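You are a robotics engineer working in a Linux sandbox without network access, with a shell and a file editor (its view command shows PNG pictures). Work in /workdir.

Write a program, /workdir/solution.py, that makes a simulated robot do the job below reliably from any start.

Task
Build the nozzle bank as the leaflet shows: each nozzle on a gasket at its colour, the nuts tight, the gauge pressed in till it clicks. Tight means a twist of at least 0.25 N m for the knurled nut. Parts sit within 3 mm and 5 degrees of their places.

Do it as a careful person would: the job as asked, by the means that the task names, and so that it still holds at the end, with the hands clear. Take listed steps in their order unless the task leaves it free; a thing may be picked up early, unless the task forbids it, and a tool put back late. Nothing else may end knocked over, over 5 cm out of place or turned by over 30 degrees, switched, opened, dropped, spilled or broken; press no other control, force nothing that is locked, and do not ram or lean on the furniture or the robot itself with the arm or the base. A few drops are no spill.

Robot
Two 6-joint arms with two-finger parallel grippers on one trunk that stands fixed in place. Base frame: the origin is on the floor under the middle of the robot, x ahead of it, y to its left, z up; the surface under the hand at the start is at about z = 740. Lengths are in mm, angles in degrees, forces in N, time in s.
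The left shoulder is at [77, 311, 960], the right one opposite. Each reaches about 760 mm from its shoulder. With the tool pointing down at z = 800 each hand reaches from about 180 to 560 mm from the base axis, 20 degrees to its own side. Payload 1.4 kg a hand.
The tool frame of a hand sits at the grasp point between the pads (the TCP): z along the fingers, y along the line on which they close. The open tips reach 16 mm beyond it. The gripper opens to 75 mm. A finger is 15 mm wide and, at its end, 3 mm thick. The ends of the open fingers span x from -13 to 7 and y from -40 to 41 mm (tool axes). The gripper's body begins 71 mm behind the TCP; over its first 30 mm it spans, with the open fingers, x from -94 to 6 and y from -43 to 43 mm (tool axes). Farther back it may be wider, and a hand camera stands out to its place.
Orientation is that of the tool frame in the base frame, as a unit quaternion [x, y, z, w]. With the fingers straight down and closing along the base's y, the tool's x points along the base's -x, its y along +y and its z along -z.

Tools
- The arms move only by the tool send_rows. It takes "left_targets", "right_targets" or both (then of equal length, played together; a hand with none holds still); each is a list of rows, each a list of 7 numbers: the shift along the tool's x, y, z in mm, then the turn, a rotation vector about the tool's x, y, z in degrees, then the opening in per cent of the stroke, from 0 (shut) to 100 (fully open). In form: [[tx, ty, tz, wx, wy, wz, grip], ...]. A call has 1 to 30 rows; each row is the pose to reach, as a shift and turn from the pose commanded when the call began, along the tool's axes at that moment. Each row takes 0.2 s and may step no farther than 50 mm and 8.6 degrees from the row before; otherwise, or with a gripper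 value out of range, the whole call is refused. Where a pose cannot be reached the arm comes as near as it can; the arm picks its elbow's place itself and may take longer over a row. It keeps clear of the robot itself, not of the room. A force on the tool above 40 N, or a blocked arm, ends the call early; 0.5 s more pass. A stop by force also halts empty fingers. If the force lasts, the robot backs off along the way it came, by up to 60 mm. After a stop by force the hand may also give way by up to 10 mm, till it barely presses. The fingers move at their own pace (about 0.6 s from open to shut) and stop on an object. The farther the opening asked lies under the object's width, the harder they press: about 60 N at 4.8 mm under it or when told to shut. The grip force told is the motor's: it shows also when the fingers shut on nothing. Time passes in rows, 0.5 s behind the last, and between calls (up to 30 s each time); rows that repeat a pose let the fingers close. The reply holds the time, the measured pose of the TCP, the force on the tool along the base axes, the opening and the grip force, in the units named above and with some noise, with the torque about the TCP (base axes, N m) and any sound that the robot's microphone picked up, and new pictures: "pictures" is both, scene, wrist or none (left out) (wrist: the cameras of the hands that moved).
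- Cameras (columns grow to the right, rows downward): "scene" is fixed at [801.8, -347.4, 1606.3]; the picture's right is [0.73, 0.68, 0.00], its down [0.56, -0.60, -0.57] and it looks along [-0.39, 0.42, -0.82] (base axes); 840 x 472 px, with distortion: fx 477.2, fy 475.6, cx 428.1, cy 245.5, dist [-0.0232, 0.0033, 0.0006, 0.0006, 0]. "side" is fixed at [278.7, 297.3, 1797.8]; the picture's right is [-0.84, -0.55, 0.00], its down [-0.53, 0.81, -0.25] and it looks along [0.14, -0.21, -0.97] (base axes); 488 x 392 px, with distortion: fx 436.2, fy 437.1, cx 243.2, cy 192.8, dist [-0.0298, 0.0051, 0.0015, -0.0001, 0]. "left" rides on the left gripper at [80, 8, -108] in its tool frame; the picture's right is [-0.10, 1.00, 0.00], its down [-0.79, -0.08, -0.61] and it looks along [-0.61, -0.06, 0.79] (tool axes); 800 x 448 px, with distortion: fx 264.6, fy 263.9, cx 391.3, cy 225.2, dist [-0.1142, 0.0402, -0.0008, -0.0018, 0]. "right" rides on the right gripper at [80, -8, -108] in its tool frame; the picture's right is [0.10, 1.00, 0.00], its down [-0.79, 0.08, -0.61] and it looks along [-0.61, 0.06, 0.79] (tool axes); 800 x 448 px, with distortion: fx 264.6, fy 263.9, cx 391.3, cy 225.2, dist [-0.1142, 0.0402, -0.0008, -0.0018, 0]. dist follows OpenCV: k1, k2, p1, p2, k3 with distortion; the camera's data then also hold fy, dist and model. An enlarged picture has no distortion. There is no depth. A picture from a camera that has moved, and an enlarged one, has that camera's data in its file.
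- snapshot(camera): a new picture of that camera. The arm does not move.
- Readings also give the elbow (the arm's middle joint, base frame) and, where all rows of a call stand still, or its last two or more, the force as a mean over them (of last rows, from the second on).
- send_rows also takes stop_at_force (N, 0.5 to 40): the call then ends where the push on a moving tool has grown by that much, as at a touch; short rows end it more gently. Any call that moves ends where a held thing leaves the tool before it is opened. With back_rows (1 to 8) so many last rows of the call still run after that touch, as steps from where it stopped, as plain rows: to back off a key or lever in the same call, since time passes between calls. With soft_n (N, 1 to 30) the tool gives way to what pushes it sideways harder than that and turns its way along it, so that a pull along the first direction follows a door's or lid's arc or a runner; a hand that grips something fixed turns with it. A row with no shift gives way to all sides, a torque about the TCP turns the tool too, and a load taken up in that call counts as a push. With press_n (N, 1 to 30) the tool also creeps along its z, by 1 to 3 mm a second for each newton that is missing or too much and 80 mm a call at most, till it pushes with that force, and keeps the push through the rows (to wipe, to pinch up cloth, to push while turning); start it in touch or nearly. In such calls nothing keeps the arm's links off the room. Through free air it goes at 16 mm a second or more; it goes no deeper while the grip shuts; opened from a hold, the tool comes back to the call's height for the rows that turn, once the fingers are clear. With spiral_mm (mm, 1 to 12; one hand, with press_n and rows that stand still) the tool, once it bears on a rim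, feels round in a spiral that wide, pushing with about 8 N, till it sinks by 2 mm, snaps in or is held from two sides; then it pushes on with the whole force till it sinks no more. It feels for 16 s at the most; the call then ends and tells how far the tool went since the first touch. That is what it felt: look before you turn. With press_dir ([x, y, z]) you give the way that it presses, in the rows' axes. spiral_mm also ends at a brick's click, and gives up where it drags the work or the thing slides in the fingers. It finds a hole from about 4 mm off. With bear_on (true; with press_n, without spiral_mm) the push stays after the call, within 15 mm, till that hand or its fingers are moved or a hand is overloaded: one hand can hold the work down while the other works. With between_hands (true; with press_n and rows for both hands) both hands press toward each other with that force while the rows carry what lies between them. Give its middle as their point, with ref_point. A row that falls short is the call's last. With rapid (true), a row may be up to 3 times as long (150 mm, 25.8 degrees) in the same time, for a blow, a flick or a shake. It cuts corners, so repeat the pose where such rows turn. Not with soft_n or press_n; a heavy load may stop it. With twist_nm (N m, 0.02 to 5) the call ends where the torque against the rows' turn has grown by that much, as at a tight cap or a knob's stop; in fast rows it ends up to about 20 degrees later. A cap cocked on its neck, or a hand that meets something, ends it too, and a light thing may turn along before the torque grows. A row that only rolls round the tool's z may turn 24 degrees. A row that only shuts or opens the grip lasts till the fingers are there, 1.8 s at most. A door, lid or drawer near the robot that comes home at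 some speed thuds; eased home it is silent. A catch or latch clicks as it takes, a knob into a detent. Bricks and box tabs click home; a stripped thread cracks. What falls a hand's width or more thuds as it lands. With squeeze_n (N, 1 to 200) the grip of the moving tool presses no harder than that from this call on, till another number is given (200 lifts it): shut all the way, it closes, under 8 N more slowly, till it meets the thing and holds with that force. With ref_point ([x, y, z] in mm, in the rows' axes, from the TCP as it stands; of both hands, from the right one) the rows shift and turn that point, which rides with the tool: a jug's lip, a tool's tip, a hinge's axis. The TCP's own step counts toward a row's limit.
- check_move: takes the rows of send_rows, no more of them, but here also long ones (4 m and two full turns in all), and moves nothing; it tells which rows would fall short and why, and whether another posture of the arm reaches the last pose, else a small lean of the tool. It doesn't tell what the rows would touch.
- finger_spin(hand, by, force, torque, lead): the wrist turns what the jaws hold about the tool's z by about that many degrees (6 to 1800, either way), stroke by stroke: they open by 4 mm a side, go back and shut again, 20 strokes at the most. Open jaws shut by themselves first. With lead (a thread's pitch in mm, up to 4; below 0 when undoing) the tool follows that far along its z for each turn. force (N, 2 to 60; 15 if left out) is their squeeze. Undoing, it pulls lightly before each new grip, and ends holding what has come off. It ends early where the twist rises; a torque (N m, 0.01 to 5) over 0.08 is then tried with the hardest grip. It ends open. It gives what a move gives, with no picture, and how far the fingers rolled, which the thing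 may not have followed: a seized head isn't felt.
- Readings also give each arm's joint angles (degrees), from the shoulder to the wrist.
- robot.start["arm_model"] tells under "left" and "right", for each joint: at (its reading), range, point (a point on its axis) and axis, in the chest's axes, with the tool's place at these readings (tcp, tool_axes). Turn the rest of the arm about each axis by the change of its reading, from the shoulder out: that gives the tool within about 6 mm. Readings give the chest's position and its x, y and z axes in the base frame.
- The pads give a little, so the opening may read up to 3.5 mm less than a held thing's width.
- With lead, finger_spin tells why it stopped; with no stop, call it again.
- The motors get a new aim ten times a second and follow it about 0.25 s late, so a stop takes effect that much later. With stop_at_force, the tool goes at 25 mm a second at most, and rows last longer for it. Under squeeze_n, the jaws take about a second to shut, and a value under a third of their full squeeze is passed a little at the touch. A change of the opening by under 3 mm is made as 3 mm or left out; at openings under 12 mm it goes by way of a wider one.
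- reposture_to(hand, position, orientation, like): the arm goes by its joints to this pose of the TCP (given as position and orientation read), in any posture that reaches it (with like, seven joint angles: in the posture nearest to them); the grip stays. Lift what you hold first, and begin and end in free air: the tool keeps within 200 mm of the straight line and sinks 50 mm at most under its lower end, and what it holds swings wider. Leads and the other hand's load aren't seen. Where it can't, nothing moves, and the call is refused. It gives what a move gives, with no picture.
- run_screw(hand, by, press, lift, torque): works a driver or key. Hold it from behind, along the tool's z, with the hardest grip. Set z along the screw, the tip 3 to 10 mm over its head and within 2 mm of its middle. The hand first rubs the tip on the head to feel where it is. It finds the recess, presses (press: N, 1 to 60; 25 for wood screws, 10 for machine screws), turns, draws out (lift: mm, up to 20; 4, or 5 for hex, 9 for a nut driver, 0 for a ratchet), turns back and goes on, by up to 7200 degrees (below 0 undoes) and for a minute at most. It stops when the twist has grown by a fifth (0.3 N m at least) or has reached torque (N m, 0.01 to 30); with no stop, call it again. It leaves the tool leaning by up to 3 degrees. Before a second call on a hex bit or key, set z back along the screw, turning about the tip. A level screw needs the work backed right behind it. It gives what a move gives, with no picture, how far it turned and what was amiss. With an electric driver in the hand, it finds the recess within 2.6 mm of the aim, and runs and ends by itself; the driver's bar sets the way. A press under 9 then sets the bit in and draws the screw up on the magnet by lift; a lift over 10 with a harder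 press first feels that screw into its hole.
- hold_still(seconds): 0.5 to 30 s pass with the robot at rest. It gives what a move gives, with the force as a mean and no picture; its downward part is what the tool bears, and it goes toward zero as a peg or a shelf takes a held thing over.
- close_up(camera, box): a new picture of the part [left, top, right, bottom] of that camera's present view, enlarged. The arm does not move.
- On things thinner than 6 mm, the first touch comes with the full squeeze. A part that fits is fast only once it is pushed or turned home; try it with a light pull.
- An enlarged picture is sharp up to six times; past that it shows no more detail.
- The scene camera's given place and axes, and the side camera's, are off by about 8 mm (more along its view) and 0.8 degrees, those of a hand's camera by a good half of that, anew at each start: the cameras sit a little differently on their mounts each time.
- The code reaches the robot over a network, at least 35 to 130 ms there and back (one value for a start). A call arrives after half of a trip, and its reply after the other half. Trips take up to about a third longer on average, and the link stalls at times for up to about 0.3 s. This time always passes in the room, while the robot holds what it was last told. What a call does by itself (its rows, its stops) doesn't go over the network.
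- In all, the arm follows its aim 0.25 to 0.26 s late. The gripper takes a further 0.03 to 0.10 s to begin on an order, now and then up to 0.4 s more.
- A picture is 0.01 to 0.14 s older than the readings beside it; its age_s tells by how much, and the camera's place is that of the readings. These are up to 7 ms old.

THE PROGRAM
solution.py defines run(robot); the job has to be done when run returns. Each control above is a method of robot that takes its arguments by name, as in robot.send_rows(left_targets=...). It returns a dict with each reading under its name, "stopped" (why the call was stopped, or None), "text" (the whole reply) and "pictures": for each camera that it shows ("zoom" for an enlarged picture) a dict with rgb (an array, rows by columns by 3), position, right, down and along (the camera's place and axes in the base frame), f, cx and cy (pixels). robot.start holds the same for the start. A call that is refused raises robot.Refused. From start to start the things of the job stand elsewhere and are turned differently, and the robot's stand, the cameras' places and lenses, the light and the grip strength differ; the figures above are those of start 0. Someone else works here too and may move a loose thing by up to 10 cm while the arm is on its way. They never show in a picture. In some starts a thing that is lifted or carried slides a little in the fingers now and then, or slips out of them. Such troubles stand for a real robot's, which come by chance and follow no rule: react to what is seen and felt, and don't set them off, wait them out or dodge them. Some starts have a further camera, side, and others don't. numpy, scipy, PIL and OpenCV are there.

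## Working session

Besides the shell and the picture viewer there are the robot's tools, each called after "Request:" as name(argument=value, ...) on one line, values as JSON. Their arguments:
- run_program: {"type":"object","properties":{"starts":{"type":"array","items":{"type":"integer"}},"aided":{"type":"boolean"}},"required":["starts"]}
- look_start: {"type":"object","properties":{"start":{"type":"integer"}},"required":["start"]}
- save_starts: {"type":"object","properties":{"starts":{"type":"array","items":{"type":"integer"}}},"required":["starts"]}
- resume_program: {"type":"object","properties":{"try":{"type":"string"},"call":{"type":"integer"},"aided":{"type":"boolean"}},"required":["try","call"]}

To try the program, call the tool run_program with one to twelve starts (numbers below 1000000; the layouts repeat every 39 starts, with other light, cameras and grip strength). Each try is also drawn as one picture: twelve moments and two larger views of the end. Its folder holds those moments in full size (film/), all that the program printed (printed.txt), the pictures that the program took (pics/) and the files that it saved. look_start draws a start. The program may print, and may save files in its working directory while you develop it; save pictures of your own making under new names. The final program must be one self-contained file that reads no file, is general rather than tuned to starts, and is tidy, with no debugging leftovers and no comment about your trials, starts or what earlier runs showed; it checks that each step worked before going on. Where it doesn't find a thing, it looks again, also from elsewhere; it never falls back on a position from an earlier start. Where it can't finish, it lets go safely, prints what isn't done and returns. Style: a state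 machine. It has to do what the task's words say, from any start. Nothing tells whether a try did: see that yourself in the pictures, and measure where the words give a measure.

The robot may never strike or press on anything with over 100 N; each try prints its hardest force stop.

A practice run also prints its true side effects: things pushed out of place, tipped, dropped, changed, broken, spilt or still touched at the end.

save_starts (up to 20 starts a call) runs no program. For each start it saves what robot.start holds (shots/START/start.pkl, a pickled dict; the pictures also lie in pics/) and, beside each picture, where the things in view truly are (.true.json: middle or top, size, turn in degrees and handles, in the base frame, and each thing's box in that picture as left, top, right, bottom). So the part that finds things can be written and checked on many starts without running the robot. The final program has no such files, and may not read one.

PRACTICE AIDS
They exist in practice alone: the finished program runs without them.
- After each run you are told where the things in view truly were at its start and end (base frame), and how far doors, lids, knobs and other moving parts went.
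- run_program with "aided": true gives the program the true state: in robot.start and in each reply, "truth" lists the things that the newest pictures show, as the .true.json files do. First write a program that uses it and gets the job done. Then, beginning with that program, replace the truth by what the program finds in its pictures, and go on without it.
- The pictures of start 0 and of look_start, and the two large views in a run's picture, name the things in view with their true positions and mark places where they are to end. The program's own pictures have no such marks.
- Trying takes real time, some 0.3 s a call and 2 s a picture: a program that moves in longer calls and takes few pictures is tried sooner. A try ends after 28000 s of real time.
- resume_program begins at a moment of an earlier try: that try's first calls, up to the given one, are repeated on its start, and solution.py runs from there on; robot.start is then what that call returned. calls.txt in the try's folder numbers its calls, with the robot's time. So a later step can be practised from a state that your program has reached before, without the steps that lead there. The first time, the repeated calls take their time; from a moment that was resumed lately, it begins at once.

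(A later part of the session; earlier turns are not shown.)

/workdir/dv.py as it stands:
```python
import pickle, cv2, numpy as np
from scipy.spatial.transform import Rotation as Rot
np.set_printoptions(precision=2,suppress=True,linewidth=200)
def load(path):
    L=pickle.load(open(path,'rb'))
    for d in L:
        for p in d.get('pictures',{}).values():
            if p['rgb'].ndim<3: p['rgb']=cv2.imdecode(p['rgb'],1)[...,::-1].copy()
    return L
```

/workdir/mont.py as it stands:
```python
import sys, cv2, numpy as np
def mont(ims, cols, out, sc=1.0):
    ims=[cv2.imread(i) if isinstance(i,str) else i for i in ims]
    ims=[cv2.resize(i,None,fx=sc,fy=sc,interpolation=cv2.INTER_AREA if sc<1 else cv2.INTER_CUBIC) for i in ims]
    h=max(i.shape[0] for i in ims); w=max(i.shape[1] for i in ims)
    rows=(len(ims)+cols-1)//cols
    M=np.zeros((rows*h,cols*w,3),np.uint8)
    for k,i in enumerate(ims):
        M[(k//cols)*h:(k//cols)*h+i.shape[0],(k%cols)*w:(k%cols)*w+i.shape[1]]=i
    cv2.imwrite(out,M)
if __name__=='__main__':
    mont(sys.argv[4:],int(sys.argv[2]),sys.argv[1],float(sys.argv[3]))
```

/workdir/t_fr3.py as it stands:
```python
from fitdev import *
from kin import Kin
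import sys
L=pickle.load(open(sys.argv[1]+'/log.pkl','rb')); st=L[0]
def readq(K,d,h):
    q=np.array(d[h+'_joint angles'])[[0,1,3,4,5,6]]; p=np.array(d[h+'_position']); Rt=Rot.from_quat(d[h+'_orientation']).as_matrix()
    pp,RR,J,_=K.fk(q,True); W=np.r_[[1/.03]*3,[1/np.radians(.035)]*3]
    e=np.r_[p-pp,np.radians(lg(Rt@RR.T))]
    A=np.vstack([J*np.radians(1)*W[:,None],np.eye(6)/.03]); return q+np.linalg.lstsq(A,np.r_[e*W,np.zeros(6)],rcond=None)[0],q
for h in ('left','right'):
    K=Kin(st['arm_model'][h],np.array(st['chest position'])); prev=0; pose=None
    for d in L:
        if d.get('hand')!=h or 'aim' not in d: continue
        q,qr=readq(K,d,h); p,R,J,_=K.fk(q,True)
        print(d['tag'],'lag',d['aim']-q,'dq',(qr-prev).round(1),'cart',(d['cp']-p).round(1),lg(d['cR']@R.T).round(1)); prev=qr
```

```bash
cd /workdir; python3 t_fr3.py $(ls -d runs/* | tail -1)
```

```text
pre lag [ 0.14  0.89 -0.64 -0.8  -0.23 -0.39] dq [43.9 38.8 79.1 59.6 90.2  0.4] cart [ 2.8  4.6 -4. ] [ 0.5 -0.2  0.5]
pre lag [ 0.16  0.82 -0.62  0.84 -0.18 -0.21] dq [-0.1  0.1  0.   1.4  0.  -0.2] cart [-2.2 -0.1 -2.5] [-0.6  0.9  0.4]
ramp3 lag [ 0.13  0.81 -0.61  0.87 -0.28 -0.22] dq [0.  0.  0.  0.1 0.1 0. ] cart [-2.4 -0.2 -2.4] [-0.5  1.   0.4]
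ramp3 lag [ 0.13  0.81 -0.61  0.97 -0.28 -0.22] dq [0. 0. 0. 0. 0. 0.] cart [-2.7 -0.5 -2.4] [-0.6  1.   0.4]
ramp3 lag [ 0.1   0.83 -0.62  1.11 -0.27 -0.24] dq [ 0.   0.   0.  -0.1  0.   0. ] cart [-2.9 -1.1 -2.4] [-0.7  1.1  0.3]
ramp3 lag [ 0.13  0.82 -0.65  1.23 -0.23 -0.22] dq [0. 0. 0. 0. 0. 0.] cart [-3.2 -1.2 -2.1] [-0.8  1.2  0.4]
ramp3 lag [ 0.13  0.82 -0.65  1.33 -0.23 -0.22] dq [0. 0. 0. 0. 0. 0.] cart [-3.5 -1.5 -2. ] [-0.9  1.2  0.4]
ramp3 lag [ 0.11  0.59 -0.34  0.35 -0.29 -0.18] dq [ 0.1  0.2 -0.3  1.1  0.   0. ] cart [-1.5  0.6 -2.3] [-0.2  0.6  0.3]
ramp3 lag [ 0.12  0.58 -0.35  0.45 -0.3  -0.18] dq [0. 0. 0. 0. 0. 0.] cart [-1.8  0.4 -2.2] [-0.3  0.7  0.3]
ramp3 lag [ 0.12  0.58 -0.35  0.55 -0.3  -0.18] dq [0. 0. 0. 0. 0. 0.] cart [-2.1  0.1 -2.1] [-0.3  0.8  0.3]
ramp3 lag [ 0.12  0.58 -0.35  0.65 -0.3  -0.18] dq [0. 0. 0. 0. 0. 0.] cart [-2.4 -0.2 -2. ] [-0.4  0.8  0.3]
ramp3 lag [ 0.13  0.53 -0.24  0.32 -0.3  -0.22] dq [-0.1  0.1 -0.1  0.4  0.   0. ] cart [-1.8  0.5 -2.3] [-0.2  0.6  0.4]
ramp3 lag [ 0.13  0.54 -0.23  0.41 -0.3  -0.22] dq [0. 0. 0. 0. 0. 0.] cart [-2.1  0.1 -2.3] [-0.3  0.7  0.3]
ramp3 lag [ 0.2   0.59 -0.29  0.61 -0.3  -0.18] dq [ 0.  -0.1  0.  -0.1  0.   0. ] cart [-2.9  0.1 -2.2] [-0.4  0.9  0.4]
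ramp3 lag [ 0.15  0.53 -0.24  0.62 -0.31 -0.21] dq [0.  0.1 0.  0.1 0.  0. ] cart [-2.8 -0.3 -2. ] [-0.4  0.9  0.4]
ramp3 lag [ 0.13  0.51 -0.22  0.53 -0.27 -0.02] dq [ 0.   0.   0.   0.2  0.  -0.2] cart [-2.5 -0.2 -2.1] [-0.4  0.8  0.1]
pre lag [ 0.15 -1.32 -0.35 -0.59 -0.17 -0.11] dq [ 0.  -1.2  0.1 -0.3 -0.1  0.1] cart [3.5 5.4 9.4] [ 1.7 -1.5  0.3]
pre lag [ 0.16  0.63  0.25 -0.68 -0.31 -0.1 ] dq [ 0.   1.1 -0.6  0.1  0.1  0. ] cart [-1.   1.7 -5.5] [0.1 0.4 0.3]
ramp1 lag [ 0.14  0.59  0.26 -0.68 -0.29 -0.11] dq [0.  0.2 0.  0.  0.  0. ] cart [-0.9  1.6 -5.3] [0.1 0.3 0.3]
ramp1 lag [ 0.08  0.73  0.24 -0.57 -0.2  -0.09] dq [ 0.1 -0.1  0.  -0.1 -0.1  0. ] cart [-0.8  0.7 -6. ] [-0.1  0.4  0.2]
ramp1 lag [ 0.12  0.79  0.29 -0.64 -0.28 -0.12] dq [-0.1  0.1  0.   0.1  0.1  0. ] cart [-1.3  1.  -6.6] [-0.1  0.5  0.2]
ramp1 lag [ 0.13  0.96  0.18 -0.35 -0.2  -0.12] dq [ 0.  -0.1  0.1 -0.3 -0.1  0. ] cart [-1.8  0.2 -7.1] [-0.4  0.7  0.3]
ramp1 lag [ 0.13  0.31  0.35 -0.57 -0.29 -0.12] dq [ 0.   0.8 -0.2  0.2  0.1  0. ] cart [-1.2  1.2 -3.7] [0.1 0.3 0.2]
ramp1 lag [ 0.1   0.47  0.29 -0.49 -0.3  -0.13] dq [ 0.1  0.   0.1 -0.1  0.   0. ] cart [-1.2  0.8 -4.4] [0.  0.4 0.2]
ramp1 lag [ 0.14  0.59  0.27 -0.46 -0.31 -0.12] dq [-0.1  0.   0.   0.   0.   0. ] cart [-1.6  0.9 -5.1] [-0.1  0.5  0.2]
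ramp1 lag [ 0.03  0.67  0.28 -0.36 -0.31 -0.17] dq [ 0.1  0.   0.  -0.1  0.   0.1] cart [-1.5 -0.1 -5.6] [-0.2  0.6  0.2]
ramp1 lag [ 0.11  0.8   0.27 -0.37 -0.3  -0.13] dq [-0.1  0.   0.   0.   0.  -0.1] cart [-2.   0.2 -6.3] [-0.3  0.7  0.2]
ramp1 lag [ 0.06  0.29  0.07 -0.36 -0.28 -0.1 ] dq [0.1 0.6 0.2 0.  0.  0. ] cart [-0.4  1.2 -2.4] [0.2 0.2 0.2]
ramp1 lag [ 0.09  0.41  0.06 -0.29 -0.28 -0.13] dq [ 0.   0.   0.  -0.1  0.   0. ] cart [-0.8  1.  -3.1] [0.1 0.3 0.2]
ramp1 lag [ 0.06  0.53  0.04 -0.27 -0.29 -0.1 ] dq [0. 0. 0. 0. 0. 0.] cart [-0.9  0.8 -3.8] [0.  0.4 0.2]
ramp1 lag [ 0.04  0.62  0.06 -0.28 -0.29 -0.11] dq [0.  0.1 0.  0.  0.  0. ] cart [-1.   0.5 -4.4] [-0.1  0.5  0.1]
ramp1 lag [ 0.04  0.78 -0.04 -0.1  -0.29 -0.11] dq [ 0.  -0.1  0.1 -0.2  0.   0. ] cart [-1.3  0.2 -5. ] [-0.2  0.7  0.1]
pre lag [ 0.03 -0.92 -0.35 -0.28 -0.19 -0.22] dq [ 0.   0.  -2.7  0.2 -0.1  0.1] cart [2.8 3.5 7.3] [ 1.2 -1.   0.3]
pre lag [ 0.23 -0.88  0.75 -0.18 -0.1  -0.12] dq [-0.2  0.   1.9 -0.1 -0.1 -0.1] cart [-2.4  0.1  2.9] [ 0.3 -0.2  0.4]
ramp2 lag [ 0.06 -0.9   0.87 -0.17 -0.21 -0.2 ] dq [0.2 0.  0.  0.  0.1 0.1] cart [-2.3 -1.   2.6] [0.3 0.  0.3]
ramp2 lag [ 0.11 -0.84  0.46 -0.14 -0.18 -0.13] dq [-0.1 -0.1  0.5  0.   0.  -0.1] cart [-1.1  0.6  3.7] [ 0.5 -0.2  0.2]
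ramp2 lag [ 0.08 -0.86  0.56 -0.16 -0.2  -0.14] dq [0.1 0.1 0.  0.  0.  0. ] cart [-1.3  0.2  3.5] [ 0.5 -0.2  0.2]
ramp2 lag [-0.02 -0.84  0.13 -0.15 -0.28 -0.19] dq [ 0.1 -0.1  0.5  0.   0.1  0.1] cart [0.7 1.4 4.8] [ 0.8 -0.4  0.2]
ramp2 lag [ 0.09 -0.82  0.26 -0.14 -0.18 -0.19] dq [-0.1  0.   0.   0.  -0.1  0. ] cart [-0.2  1.2  4.2] [ 0.6 -0.4  0.3]
ramp2 lag [ 0.09 -0.79  0.23 -0.07 -0.18 -0.19] dq [ 0.   0.   0.1 -0.1  0.   0. ] cart [-0.3  1.1  4.2] [ 0.6 -0.3  0.3]
ramp2 lag [ 0.1  -0.79  0.32 -0.08 -0.17 -0.13] dq [ 0.   0.   0.   0.   0.  -0.1] cart [-0.7  0.8  3.9] [ 0.5 -0.3  0.2]
ramp2 lag [ 0.19 -0.8   0.37 -0.15 -0.09 -0.09] dq [-0.1  0.   0.1  0.1 -0.1  0. ] cart [-1.   1.2  3.7] [ 0.5 -0.4  0.3]
ramp2 lag [ 0.18 -0.82  0.5  -0.15 -0.13 -0.1 ] dq [0. 0. 0. 0. 0. 0.] cart [-1.4  0.7  3.4] [ 0.4 -0.2  0.3]
ramp2 lag [ 0.16 -0.8   0.57 -0.15 -0.08 -0.1 ] dq [0. 0. 0. 0. 0. 0.] cart [-1.5  0.2  3. ] [ 0.3 -0.2  0.3]
ramp2 lag [ 0.16 -0.78  0.63 -0.12 -0.08 -0.1 ] dq [0.  0.  0.1 0.  0.  0. ] cart [-1.9 -0.2  2.7] [ 0.2 -0.1  0.3]
ramp2 lag [ 0.05 -0.76  0.55 -0.19 -0.21 -0.16] dq [0.1 0.  0.1 0.  0.1 0.1] cart [-1.1  0.1  2.8] [ 0.4 -0.1  0.2]
ramp2 lag [ 0.23 -0.79  0.68 -0.23 -0.2  -0.12] dq [-0.2  0.   0.   0.1  0.  -0.1] cart [-2.3  0.6  2.5] [ 0.4 -0.1  0.3]
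ramp2 lag [ 0.07 -0.77  0.77 -0.18 -0.2  -0.14] dq [ 0.2  0.   0.  -0.1  0.   0. ] cart [-2.1 -0.7  2.1] [0.3 0.  0.2]
pre lag [-0.15 -0.83 -0.23 -0.27 -0.11 -0.18] dq [-2.8  0.1 -0.4  0.1 -0.1  0.1] cart [3.4 1.9 5.9] [ 1.  -0.9  0. ]
pre lag [ 0.28 -0.56 -0.48 -0.02 -0.09 -0.12] dq [ 2.6 -0.3  0.2 -0.3  0.  -0.1] cart [1.2 4.  5.2] [ 0.8 -0.7  0.4]
ramp0 lag [ 0.33 -0.59 -0.45 -0.05 -0.09 -0.1 ] dq [0.  0.  0.  0.1 0.  0. ] cart [1.  4.3 5.3] [ 0.8 -0.7  0.4]
ramp0 lag [ 0.39 -0.58 -0.45 -0.06 -0.09 -0.1 ] dq [0. 0. 0. 0. 0. 0.] cart [0.7 4.6 5.2] [ 0.8 -0.7  0.5]
ramp0 lag [ 0.44 -0.58 -0.44 -0.06 -0.09 -0.11] dq [0. 0. 0. 0. 0. 0.] cart [0.4 4.8 5.2] [ 0.8 -0.7  0.5]
ramp0 lag [ 0.32 -0.57 -0.43 -0.06 -0.09 -0.2 ] dq [0.2 0.  0.  0.  0.  0.1] cart [1.  4.1 5.1] [ 0.8 -0.7  0.5]
ramp0 lag [ 0.37 -0.58 -0.42 -0.05 -0.08 -0.15] dq [ 0.   0.   0.   0.   0.  -0.1] cart [0.7 4.3 5.1] [ 0.8 -0.7  0.5]
ramp0 lag [ 0.37 -0.6  -0.36 -0.11 -0.06 -0.18] dq [ 0.   0.  -0.1  0.   0.   0.1] cart [0.7 4.3 5. ] [ 0.8 -0.7  0.6]
ramp0 lag [ 0.26 -0.55  0.22 -0.35 -0.2  -0.08] dq [ 0.2  0.  -0.5  0.3  0.1 -0.1] cart [-0.7  2.6  2.5] [ 0.6 -0.3  0.3]
ramp0 lag [ 0.36 -0.57  0.2  -0.37 -0.09 -0.07] dq [ 0.   0.   0.   0.  -0.1  0. ] cart [-0.8  2.9  2.7] [ 0.6 -0.5  0.4]
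ramp0 lag [ 0.42 -0.62  0.27 -0.48 -0.12 -0.07] dq [ 0.   0.  -0.1  0.1  0.   0. ] cart [-0.9  3.4  2.7] [ 0.7 -0.5  0.5]
ramp0 lag [ 0.47 -0.59  0.25 -0.4  -0.09 -0.07] dq [ 0.   0.   0.  -0.1  0.   0. ] cart [-1.3  3.4  2.6] [ 0.6 -0.5  0.5]
ramp0 lag [ 0.52 -0.57  0.23 -0.38 -0.1  -0.08] dq [0. 0. 0. 0. 0. 0.] cart [-1.6  3.7  2.6] [ 0.6 -0.4  0.6]
ramp0 lag [ 0.59 -0.59  0.25 -0.4  -0.09 -0.07] dq [0. 0. 0. 0. 0. 0.] cart [-1.9  4.   2.6] [ 0.6 -0.5  0.7]
ramp0 lag [ 0.65 -0.59  0.25 -0.4  -0.09 -0.07] dq [0. 0. 0. 0. 0. 0.] cart [-2.2  4.3  2.6] [ 0.6 -0.5  0.7]
ramp0 lag [ 0.7  -0.59  0.25 -0.4  -0.09 -0.08] dq [0. 0. 0. 0. 0. 0.] cart [-2.5  4.5  2.6] [ 0.6 -0.5  0.8]
rep30 lag [ 0.48  0.31  0.88 -0.96 -0.1   0.54] dq [-0.6 -0.9 -0.6  0.6  0.  -0.6] cart [-3.6  2.1 -5.8] [-0.1  0.2 -0.1]
rep30 lag [ 0.49  0.44  0.87 -0.89 -0.13  0.37] dq [ 0.  -0.1  0.  -0.1  0.   0.1] cart [-3.9  1.8 -6.6] [-0.2  0.4  0.1]
rep30 lag [ 0.46  0.4   0.76 -0.74 -0.08  0.4 ] dq [ 0.   0.   0.1 -0.1  0.   0. ] cart [-3.7  1.6 -5.8] [-0.2  0.4  0.1]
rep30 lag [ 0.43  0.46  0.89 -0.96 -0.12  0.41] dq [ 0.   0.  -0.1  0.2  0.   0. ] cart [-3.5  1.6 -6.8] [-0.2  0.4  0. ]
rep30 lag [ 0.29  0.5   1.25 -1.25 -0.08  0.25] dq [ 0.2  0.  -0.5  0.3  0.   0.2] cart [-3.2  0.2 -8.6] [-0.3  0.4  0. ]
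rep30 lag [ 0.35  0.52  1.21 -1.11 -0.1   0.18] dq [ 0.   0.  -0.1 -0.1  0.   0.1] cart [-3.8  0.3 -8.5] [-0.4  0.5  0.2]
rep30 lag [ 0.38  0.55  1.21 -1.17 -0.1   0.32] dq [ 0.   0.1 -0.1  0.1  0.  -0.1] cart [-3.9  0.7 -8.7] [-0.3  0.5  0.1]
rep30 lag [ 0.53  0.56  1.15 -1.12 -0.1   0.36] dq [-0.1  0.  -0.1  0.   0.   0. ] cart [-4.5  1.5 -8.5] [-0.3  0.5  0.2]
rep30 lag [ 0.48  0.6   1.1  -1.1  -0.11  0.43] dq [0.1 0.  0.  0.1 0.  0. ] cart [-4.2  1.3 -8.6] [-0.3  0.5  0. ]
rep30 lag [ 0.45  0.72  0.63 -0.92 -0.09  0.32] dq [ 0.1  0.   0.3 -0.2  0.   0.1] cart [-3.   2.1 -7.6] [-0.2  0.4  0.1]
rep30 lag [ 0.43  0.77  0.54 -0.84 -0.08  0.27] dq [0.  0.  0.  0.  0.  0.1] cart [-2.7  2.1 -7.5] [-0.3  0.4  0.2]
rep30 lag [ 0.43  0.71  0.93 -1.07 -0.09  0.29] dq [ 0.   0.1 -0.5  0.3  0.   0. ] cart [-3.4  1.4 -8.7] [-0.3  0.5  0.1]
rep5 lag [ 0.21  0.28  1.12 -1.27 -0.06  0.3 ] dq [-0.1  0.   0.8 -0.2  0.  -0.3] cart [-2.   0.6 -6.7] [-0.   0.1 -0.1]
rep5 lag [ 0.41  0.26  0.98 -1.03 -0.07  0.38] dq [-0.2 -0.1  0.1 -0.2  0.  -0.1] cart [-3.2  1.5 -5.9] [-0.1  0.2  0. ]
rep5 lag [ 0.45  0.29  0.87 -1.05 -0.07  0.39] dq [0.  0.  0.1 0.  0.  0. ] cart [-2.9  2.1 -5.7] [-0.   0.1  0.1]
rep5 lag [ 0.47  0.32  0.94 -1.08 -0.09  0.41] dq [ 0.   0.  -0.1  0.   0.   0. ] cart [-3.3  2.1 -6.2] [-0.1  0.2  0.1]
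rep5 lag [ 0.49  0.32  1.26 -1.15 -0.12  0.44] dq [ 0.   0.1 -0.4  0.1  0.   0. ] cart [-4.5  1.3 -7.4] [-0.2  0.4  0.1]
rep5 lag [ 0.38  0.35  1.13 -1.17 -0.09  0.37] dq [0.1 0.  0.  0.1 0.  0.1] cart [-3.3  1.2 -7.1] [-0.1  0.3  0. ]
rep5 lag [ 0.35  0.44  0.6  -0.86 -0.08  0.31] dq [ 0.1  0.   0.4 -0.3  0.   0.1] cart [-2.2  1.9 -5.6] [-0.1  0.2  0. ]
rep5 lag [ 0.34  0.49  0.78 -1.03 -0.1   0.27] dq [ 0.1  0.  -0.3  0.2  0.   0.1] cart [-2.4  1.6 -6.7] [-0.1  0.2  0.1]
rep5 lag [ 0.46  0.55  1.06 -1.24 -0.13  0.4 ] dq [-0.1  0.  -0.4  0.3  0.  -0.1] cart [-3.6  1.9 -8.2] [-0.2  0.4  0.1]
rep5 lag [ 0.43  0.6   1.21 -1.27 -0.1   0.37] dq [ 0.1  0.  -0.2  0.1  0.   0.1] cart [-3.8  1.2 -9.1] [-0.3  0.5  0.1]
rep5 lag [ 0.39  0.44  1.08 -1.13 -0.12  0.38] dq [ 0.   0.3  0.  -0.1  0.   0. ] cart [-3.4  1.3 -7.5] [-0.2  0.4  0. ]
rep5 lag [ 0.45  0.44  0.76 -0.97 -0.09  0.42] dq [ 0.   0.   0.2 -0.1  0.   0. ] cart [-2.9  2.2 -6.2] [-0.1  0.2  0. ]
```

```bash
cd /workdir; cat geo2.py | head -80; python3 - <<'E'
from dv import *
from mont import mont
L=load('runs/004_start5/log.pkl')
ims=[L[i]['pictures']['zoom']['rgb'][...,::-1] for i in (4,6,8,10,39,41,51,55,59,63)]
mont(ims,2,'v/a.png')
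E
```

```text
from fitdev import *
from mont import mont
L=load('runs/004_start5/log.pkl')
def lathe(spec,cyl):
    def model(p,eye):
        g=lambda k:p[k] if isinstance(k,str) else k
        E=[circ(0,0,g(z),g(r),60) for r,z in spec]; cy=[(0,0,g(r),g(a),g(b)) for r,a,b in cyl]
        for c in cy: E+=side(*c,eye,6)
        return np.vstack([e[0] for e in E]),np.vstack([e[1] for e in E]),cy,[]
    return model
def back(v,uv,z):
    d=v.R@np.r_[(np.array(uv)-v.pp)/v.f,1]; return v.c+d*(z-v.c[2])/d[2]
ims=[]
def go(name,idx,o,model,par,fixed,dr):
    V=[View(L[i]['pictures']['zoom']) for i in idx]; poses=[]
    for v in V:
        R=rv(dr)@v.R; c=v.c-o; best=None
        P,T,cy,bx=model(par,c); ok=~hidden(P,c,cy,bx); P,T=P[ok],T[ok]; uv=v.proj(P,R,c); t=v.proj(P+.01*T,R,c)-uv; t/=np.linalg.norm(t,axis=1)[:,None]
        gx,gy=cv2.Sobel(v.lab,-1,1,0)/8,cv2.Sobel(v.lab,-1,0,1)/8; k=(np.round(np.arctan2(t[:,0],-t[:,1])/np.pi*8)%8).astype(int)
        G=np.array([np.linalg.norm(gx*np.cos(a)+gy*np.sin(a),axis=2) for a in np.arange(8)*np.pi/8]); G=np.minimum(G/3,1)*(G>=.9*G.max(0)); G=np.array([cv2.GaussianBlur(g.astype(np.float32),(0,0),2) for g in G])
        S=np.array([[a,b] for a in range(-100,100,2) for b in range(-100,100,2)]); m=uv.mean(0)
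        for s in (.92,.96,1,1.04,1.08):
            u=np.round((uv-m)*s+m).astype(int)[None]+S[:,None]; sc=G[k[None],np.clip(u[...,1],0,447),np.clip(u[...,0],0,799)].mean(1)
            if best is None or sc.max()>best[0]: best=(sc.max(),(uv-m)*s+m+S[sc.argmax()])
        d=least_squares(lambda d:(v.proj(P,R,c+d)-best[1]).ravel(),np.zeros(3)).x; poses.append([R,c+d])
    par,poses=bundle([(v,i) for i,v in enumerate(V)],model,par,[k for k in par if k not in fixed],poses,ws=(6,5,4,3,2),verbose=False)
    print(name,{k:round(float(x),2) for k,x in par.items()})
    for v,p in list(zip(V,poses))[-2:]:
        im=draw(v,model,par,p,2); u=(v.proj([[0,0,12]],*p)[0]*2).astype(int); im=cv2.copyMakeBorder(im,300,300,300,300,0); ims.append(im[u[1]+40:u[1]+560,u[0]+90:u[0]+510])
go('noz',[4,8,6,10],[282,197,740],lathe([('rf',0),('rf','hf'),('rb','hf'),('rb','b0'),('rb','b1'),('rb','zc'),('rt',42),('ri',42)],[('rf',0,'hf'),('rb','hf','zc')]),dict(rf=14.5,hf=4,rb=9.5,b0=17,b1=38,zc=41,rt=8.3,ri=6.3),['rf'],[1.4,-1.3,1.6])
go('gas',[39,41],[452,187,757],lathe([('r',0),('r',4),('ri',4),('rp','zp')],[('r',0,4)]),dict(r=14.5,ri=7.3,rp=5,zp=4),['r'],[1.4,-1.3,1.6])
go('nut',[51,53,55],[456,-305,748],lathe([('r',0),('rt',21),('ri',21)],[('r',0,20)]),dict(r=20.3,rt=19.5,ri=10.5),['r'],[0,0,0])
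go('gauge',[59,61,63],[430,-160,748],lathe([('rs',0),('rb','z0'),('r','z1'),('r',38),('rd',38)],[('rb','z0','z1'),('r','z1',38),('rs',0,'z0')]),dict(rs=4,rb=20,z0=20,z1=35,r=20.5,rd=18.7),['r'],[0,0,0])
mont(ims,4,'v/a.png')
import json
p=json.load(open('runs/006_start21/pics/030_scene.json'));p['rgb']=np.zeros((9,9,3),np.uint8);v=View(p)
for uv in ((199,109),(227,46),(648,143),(637,74)): print(back(v,uv,919))
for uv in ((205,134),(640,171)): print([back(v,uv,z) for z in (850,860,870)])
for uv in ((176,140),(705,183),(745,205),(5,400),(839,462),(228,421),(540,455)): print('table',back(v,uv,740))
```

View /workdir/v/a.png

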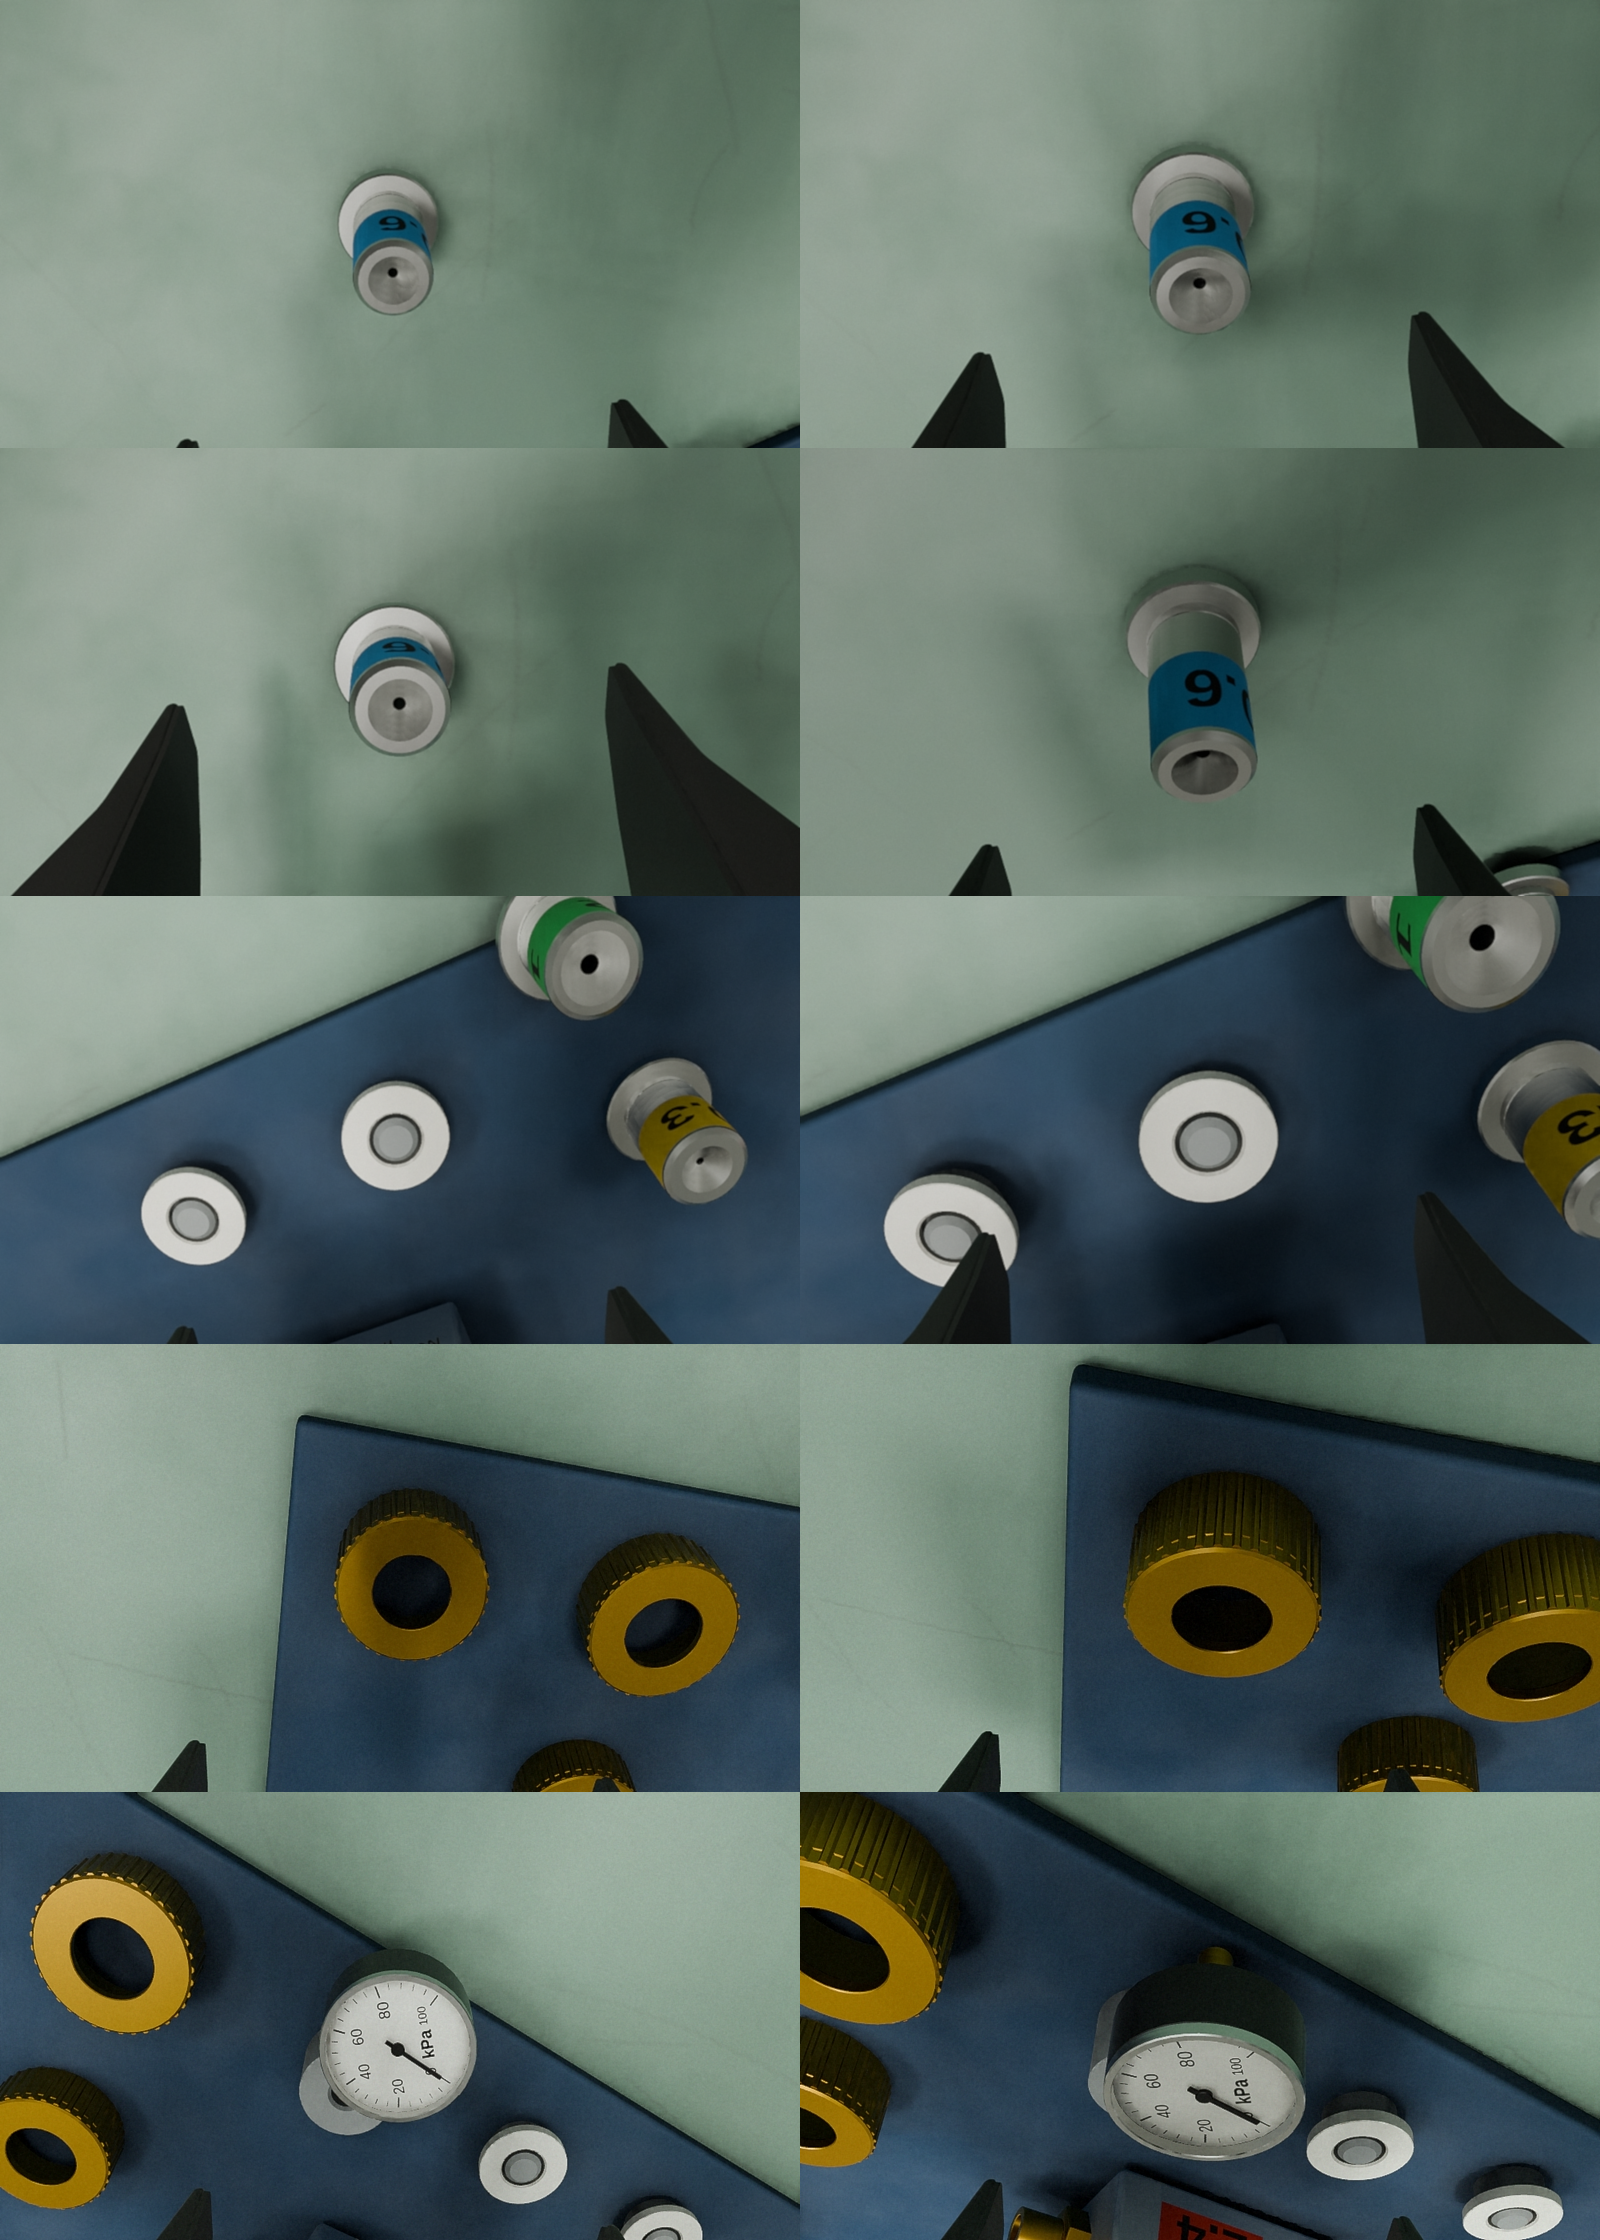

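```bash
cd /workdir; cat t_fing.py | head -50; python3 - <<'E'
from dv import *
from mont import mont
L=load('runs/006_start21/log.pkl')
ims=[d['pictures']['zoom']['rgb'][...,::-1] for d in L if d['tag']=='fingz'][0:4:2]+[d['pictures']['zoom']['rgb'][...,::-1] for d in L if d['tag']=='otherz']+[d['pictures']['left']['rgb'][...,::-1] for d in L if d['tag']=='other'][:2]
ims=[(255*(i/255.)**.6).astype(np.uint8) for i in ims]
mont(ims,2,'v/a.png')
E
```

```text
from fitdev import *
from mont import mont
L=load('runs/006_start21/log.pkl')
for d in L[20:32]:
    ks=[k for k in d if not k.startswith(('left_','right_','chest')) and k not in ('text','pictures','truth','tag','hand','cp','cR','time_s','stopped')]
    if ks or d['stopped']: print(d['tag'],d['stopped'],{k:d[k] for k in ks})
ZK=[16,13,8,0,-6,-12,-20,-30,-40,-50,-60]
par={}
for i,z in enumerate(ZK):
    par['b%d'%i]=np.interp(-z,[-16,10,45,60],[3,7,24,28]); par['c%d'%i]=np.interp(-z,[-16,0,30,60],[-6,-15,-38,-75])
par['xa']=6;par['xs']=0;par['tip']=16
def mk(w):
  def model(p,eye):
    E=[]
    for s in (-1,1):
        for i in range(len(ZK)-1):
            z0,z1=ZK[i],ZK[i+1]
            E.append(seg([p['xa']+p['xs']*z0/50,s*(w/2+p['b%d'%i]),z0],[p['xa']+p['xs']*z1/50,s*(w/2+p['b%d'%(i+1)]),z1],6))
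            if w>25 and z1>-45: E.append(seg([p['c%d'%i],s*w/2,z0],[p['c%d'%(i+1)],s*w/2,z1],6))
        E.append(seg([p['xa'],s*w/2,p['tip']],[p['xa'],s*(w/2+2),p['tip']],6))
        if w>25: E.append(seg([p['xa']-1,s*w/2,p['tip']],[p['c0'],s*w/2,p['tip']],6))
    return np.vstack([e[0] for e in E]),np.vstack([e[1] for e in E]),[],[]
  return model
V=[]
for i,d in enumerate(L):
    if d['tag']=='fingz':
        e=L[i-1];h=e['hand'];V.append((View(d['pictures']['zoom']),h,e[h+'_grip_width']))
        V.append((View(e['pictures'][h]),h,e[h+'_grip_width']))
M={'left':[np.array([[-0.0985, 0.9951, 0], [-0.7869, -0.0779, -0.6121], [-0.6092, -0.0603, 0.7908]]).T,np.array([80,8,-108.])],'right':[np.array([[0.0985, 0.9951, 0], [-0.7869, 0.0779, -0.6121], [-0.6092, 0.0603, 0.7908]]).T,np.array([80,-8,-108.])]}
for h in M: M[h][0]=Rot.from_matrix(M[h][0]).as_matrix()
M0={h:list(M[h]) for h in M}
M['left'][1]=M['left'][1]+[2,.3,-.5];M['right'][1]=M['right'][1]+[-5.5,0,3]
free=[k for k in par if k not in ('tip','xa')]
for w in (25,15,10,6,4,3,2):
    obs=[]
    for v,h,g in V:
        P,T,_,_=mk(g)(par,0); R,c=M[h]; uv=v.proj(P,R,c); t=v.proj(P+.01*T,R,c)-uv; t/=np.linalg.norm(t,axis=1)[:,None]; n=t[:,::-1]*[1,-1]
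        off,gr=match(v,uv,n,w if v.d is None else max(2,w/2)); ok=(gr>4)&(uv[:,1]<440)&(uv[:,0]>5)&(uv[:,0]<795); obs.append((v,h,g,ok,(uv+off[:,None]*n)[ok],n[ok]))
    def res(x):
        p=dict(par);p.update({k:par[k]+x[12+i] for i,k in enumerate(free)});o=[x[12:]*.05]
        for k,h in enumerate(M): o.append(lg(rv(x[6*k:6*k+3])@M[h][0]@M0[h][0].T)*5); o.append((M[h][1]+x[6*k+3:6*k+6]-M0[h][1])*.1)
        for v,h,g,ok,m,n in obs:
            d=x[:6] if h=='left' else x[6:12]; o.append(((v.proj(mk(g)(p,0)[0][ok],rv(d[:3])@M[h][0],M[h][1]+d[3:])-m)*n).sum(1))
        return np.concatenate(o)
    r=least_squares(res,np.zeros(12+len(free)),loss='cauchy',f_scale=w/5,max_nfev=8);x=r.x
    for i,k in enumerate(free): par[k]+=x[12+i]
    for k,h in enumerate(M): M[h]=[rv(x[6*k:6*k+3])@M[h][0],M[h][1]+x[6*k+3:6*k+6]]
    print(w,np.median(abs(r.fun)))
print('b',[round(par['b%d'%i],2) for i in range(len(ZK))]);print('c',[round(par['c%d'%i],2) for i in range(len(ZK))],par['xs'])
for h in M: print(h,lg(M[h][0]@M0[h][0].T),M[h][1]-M0[h][1])
```

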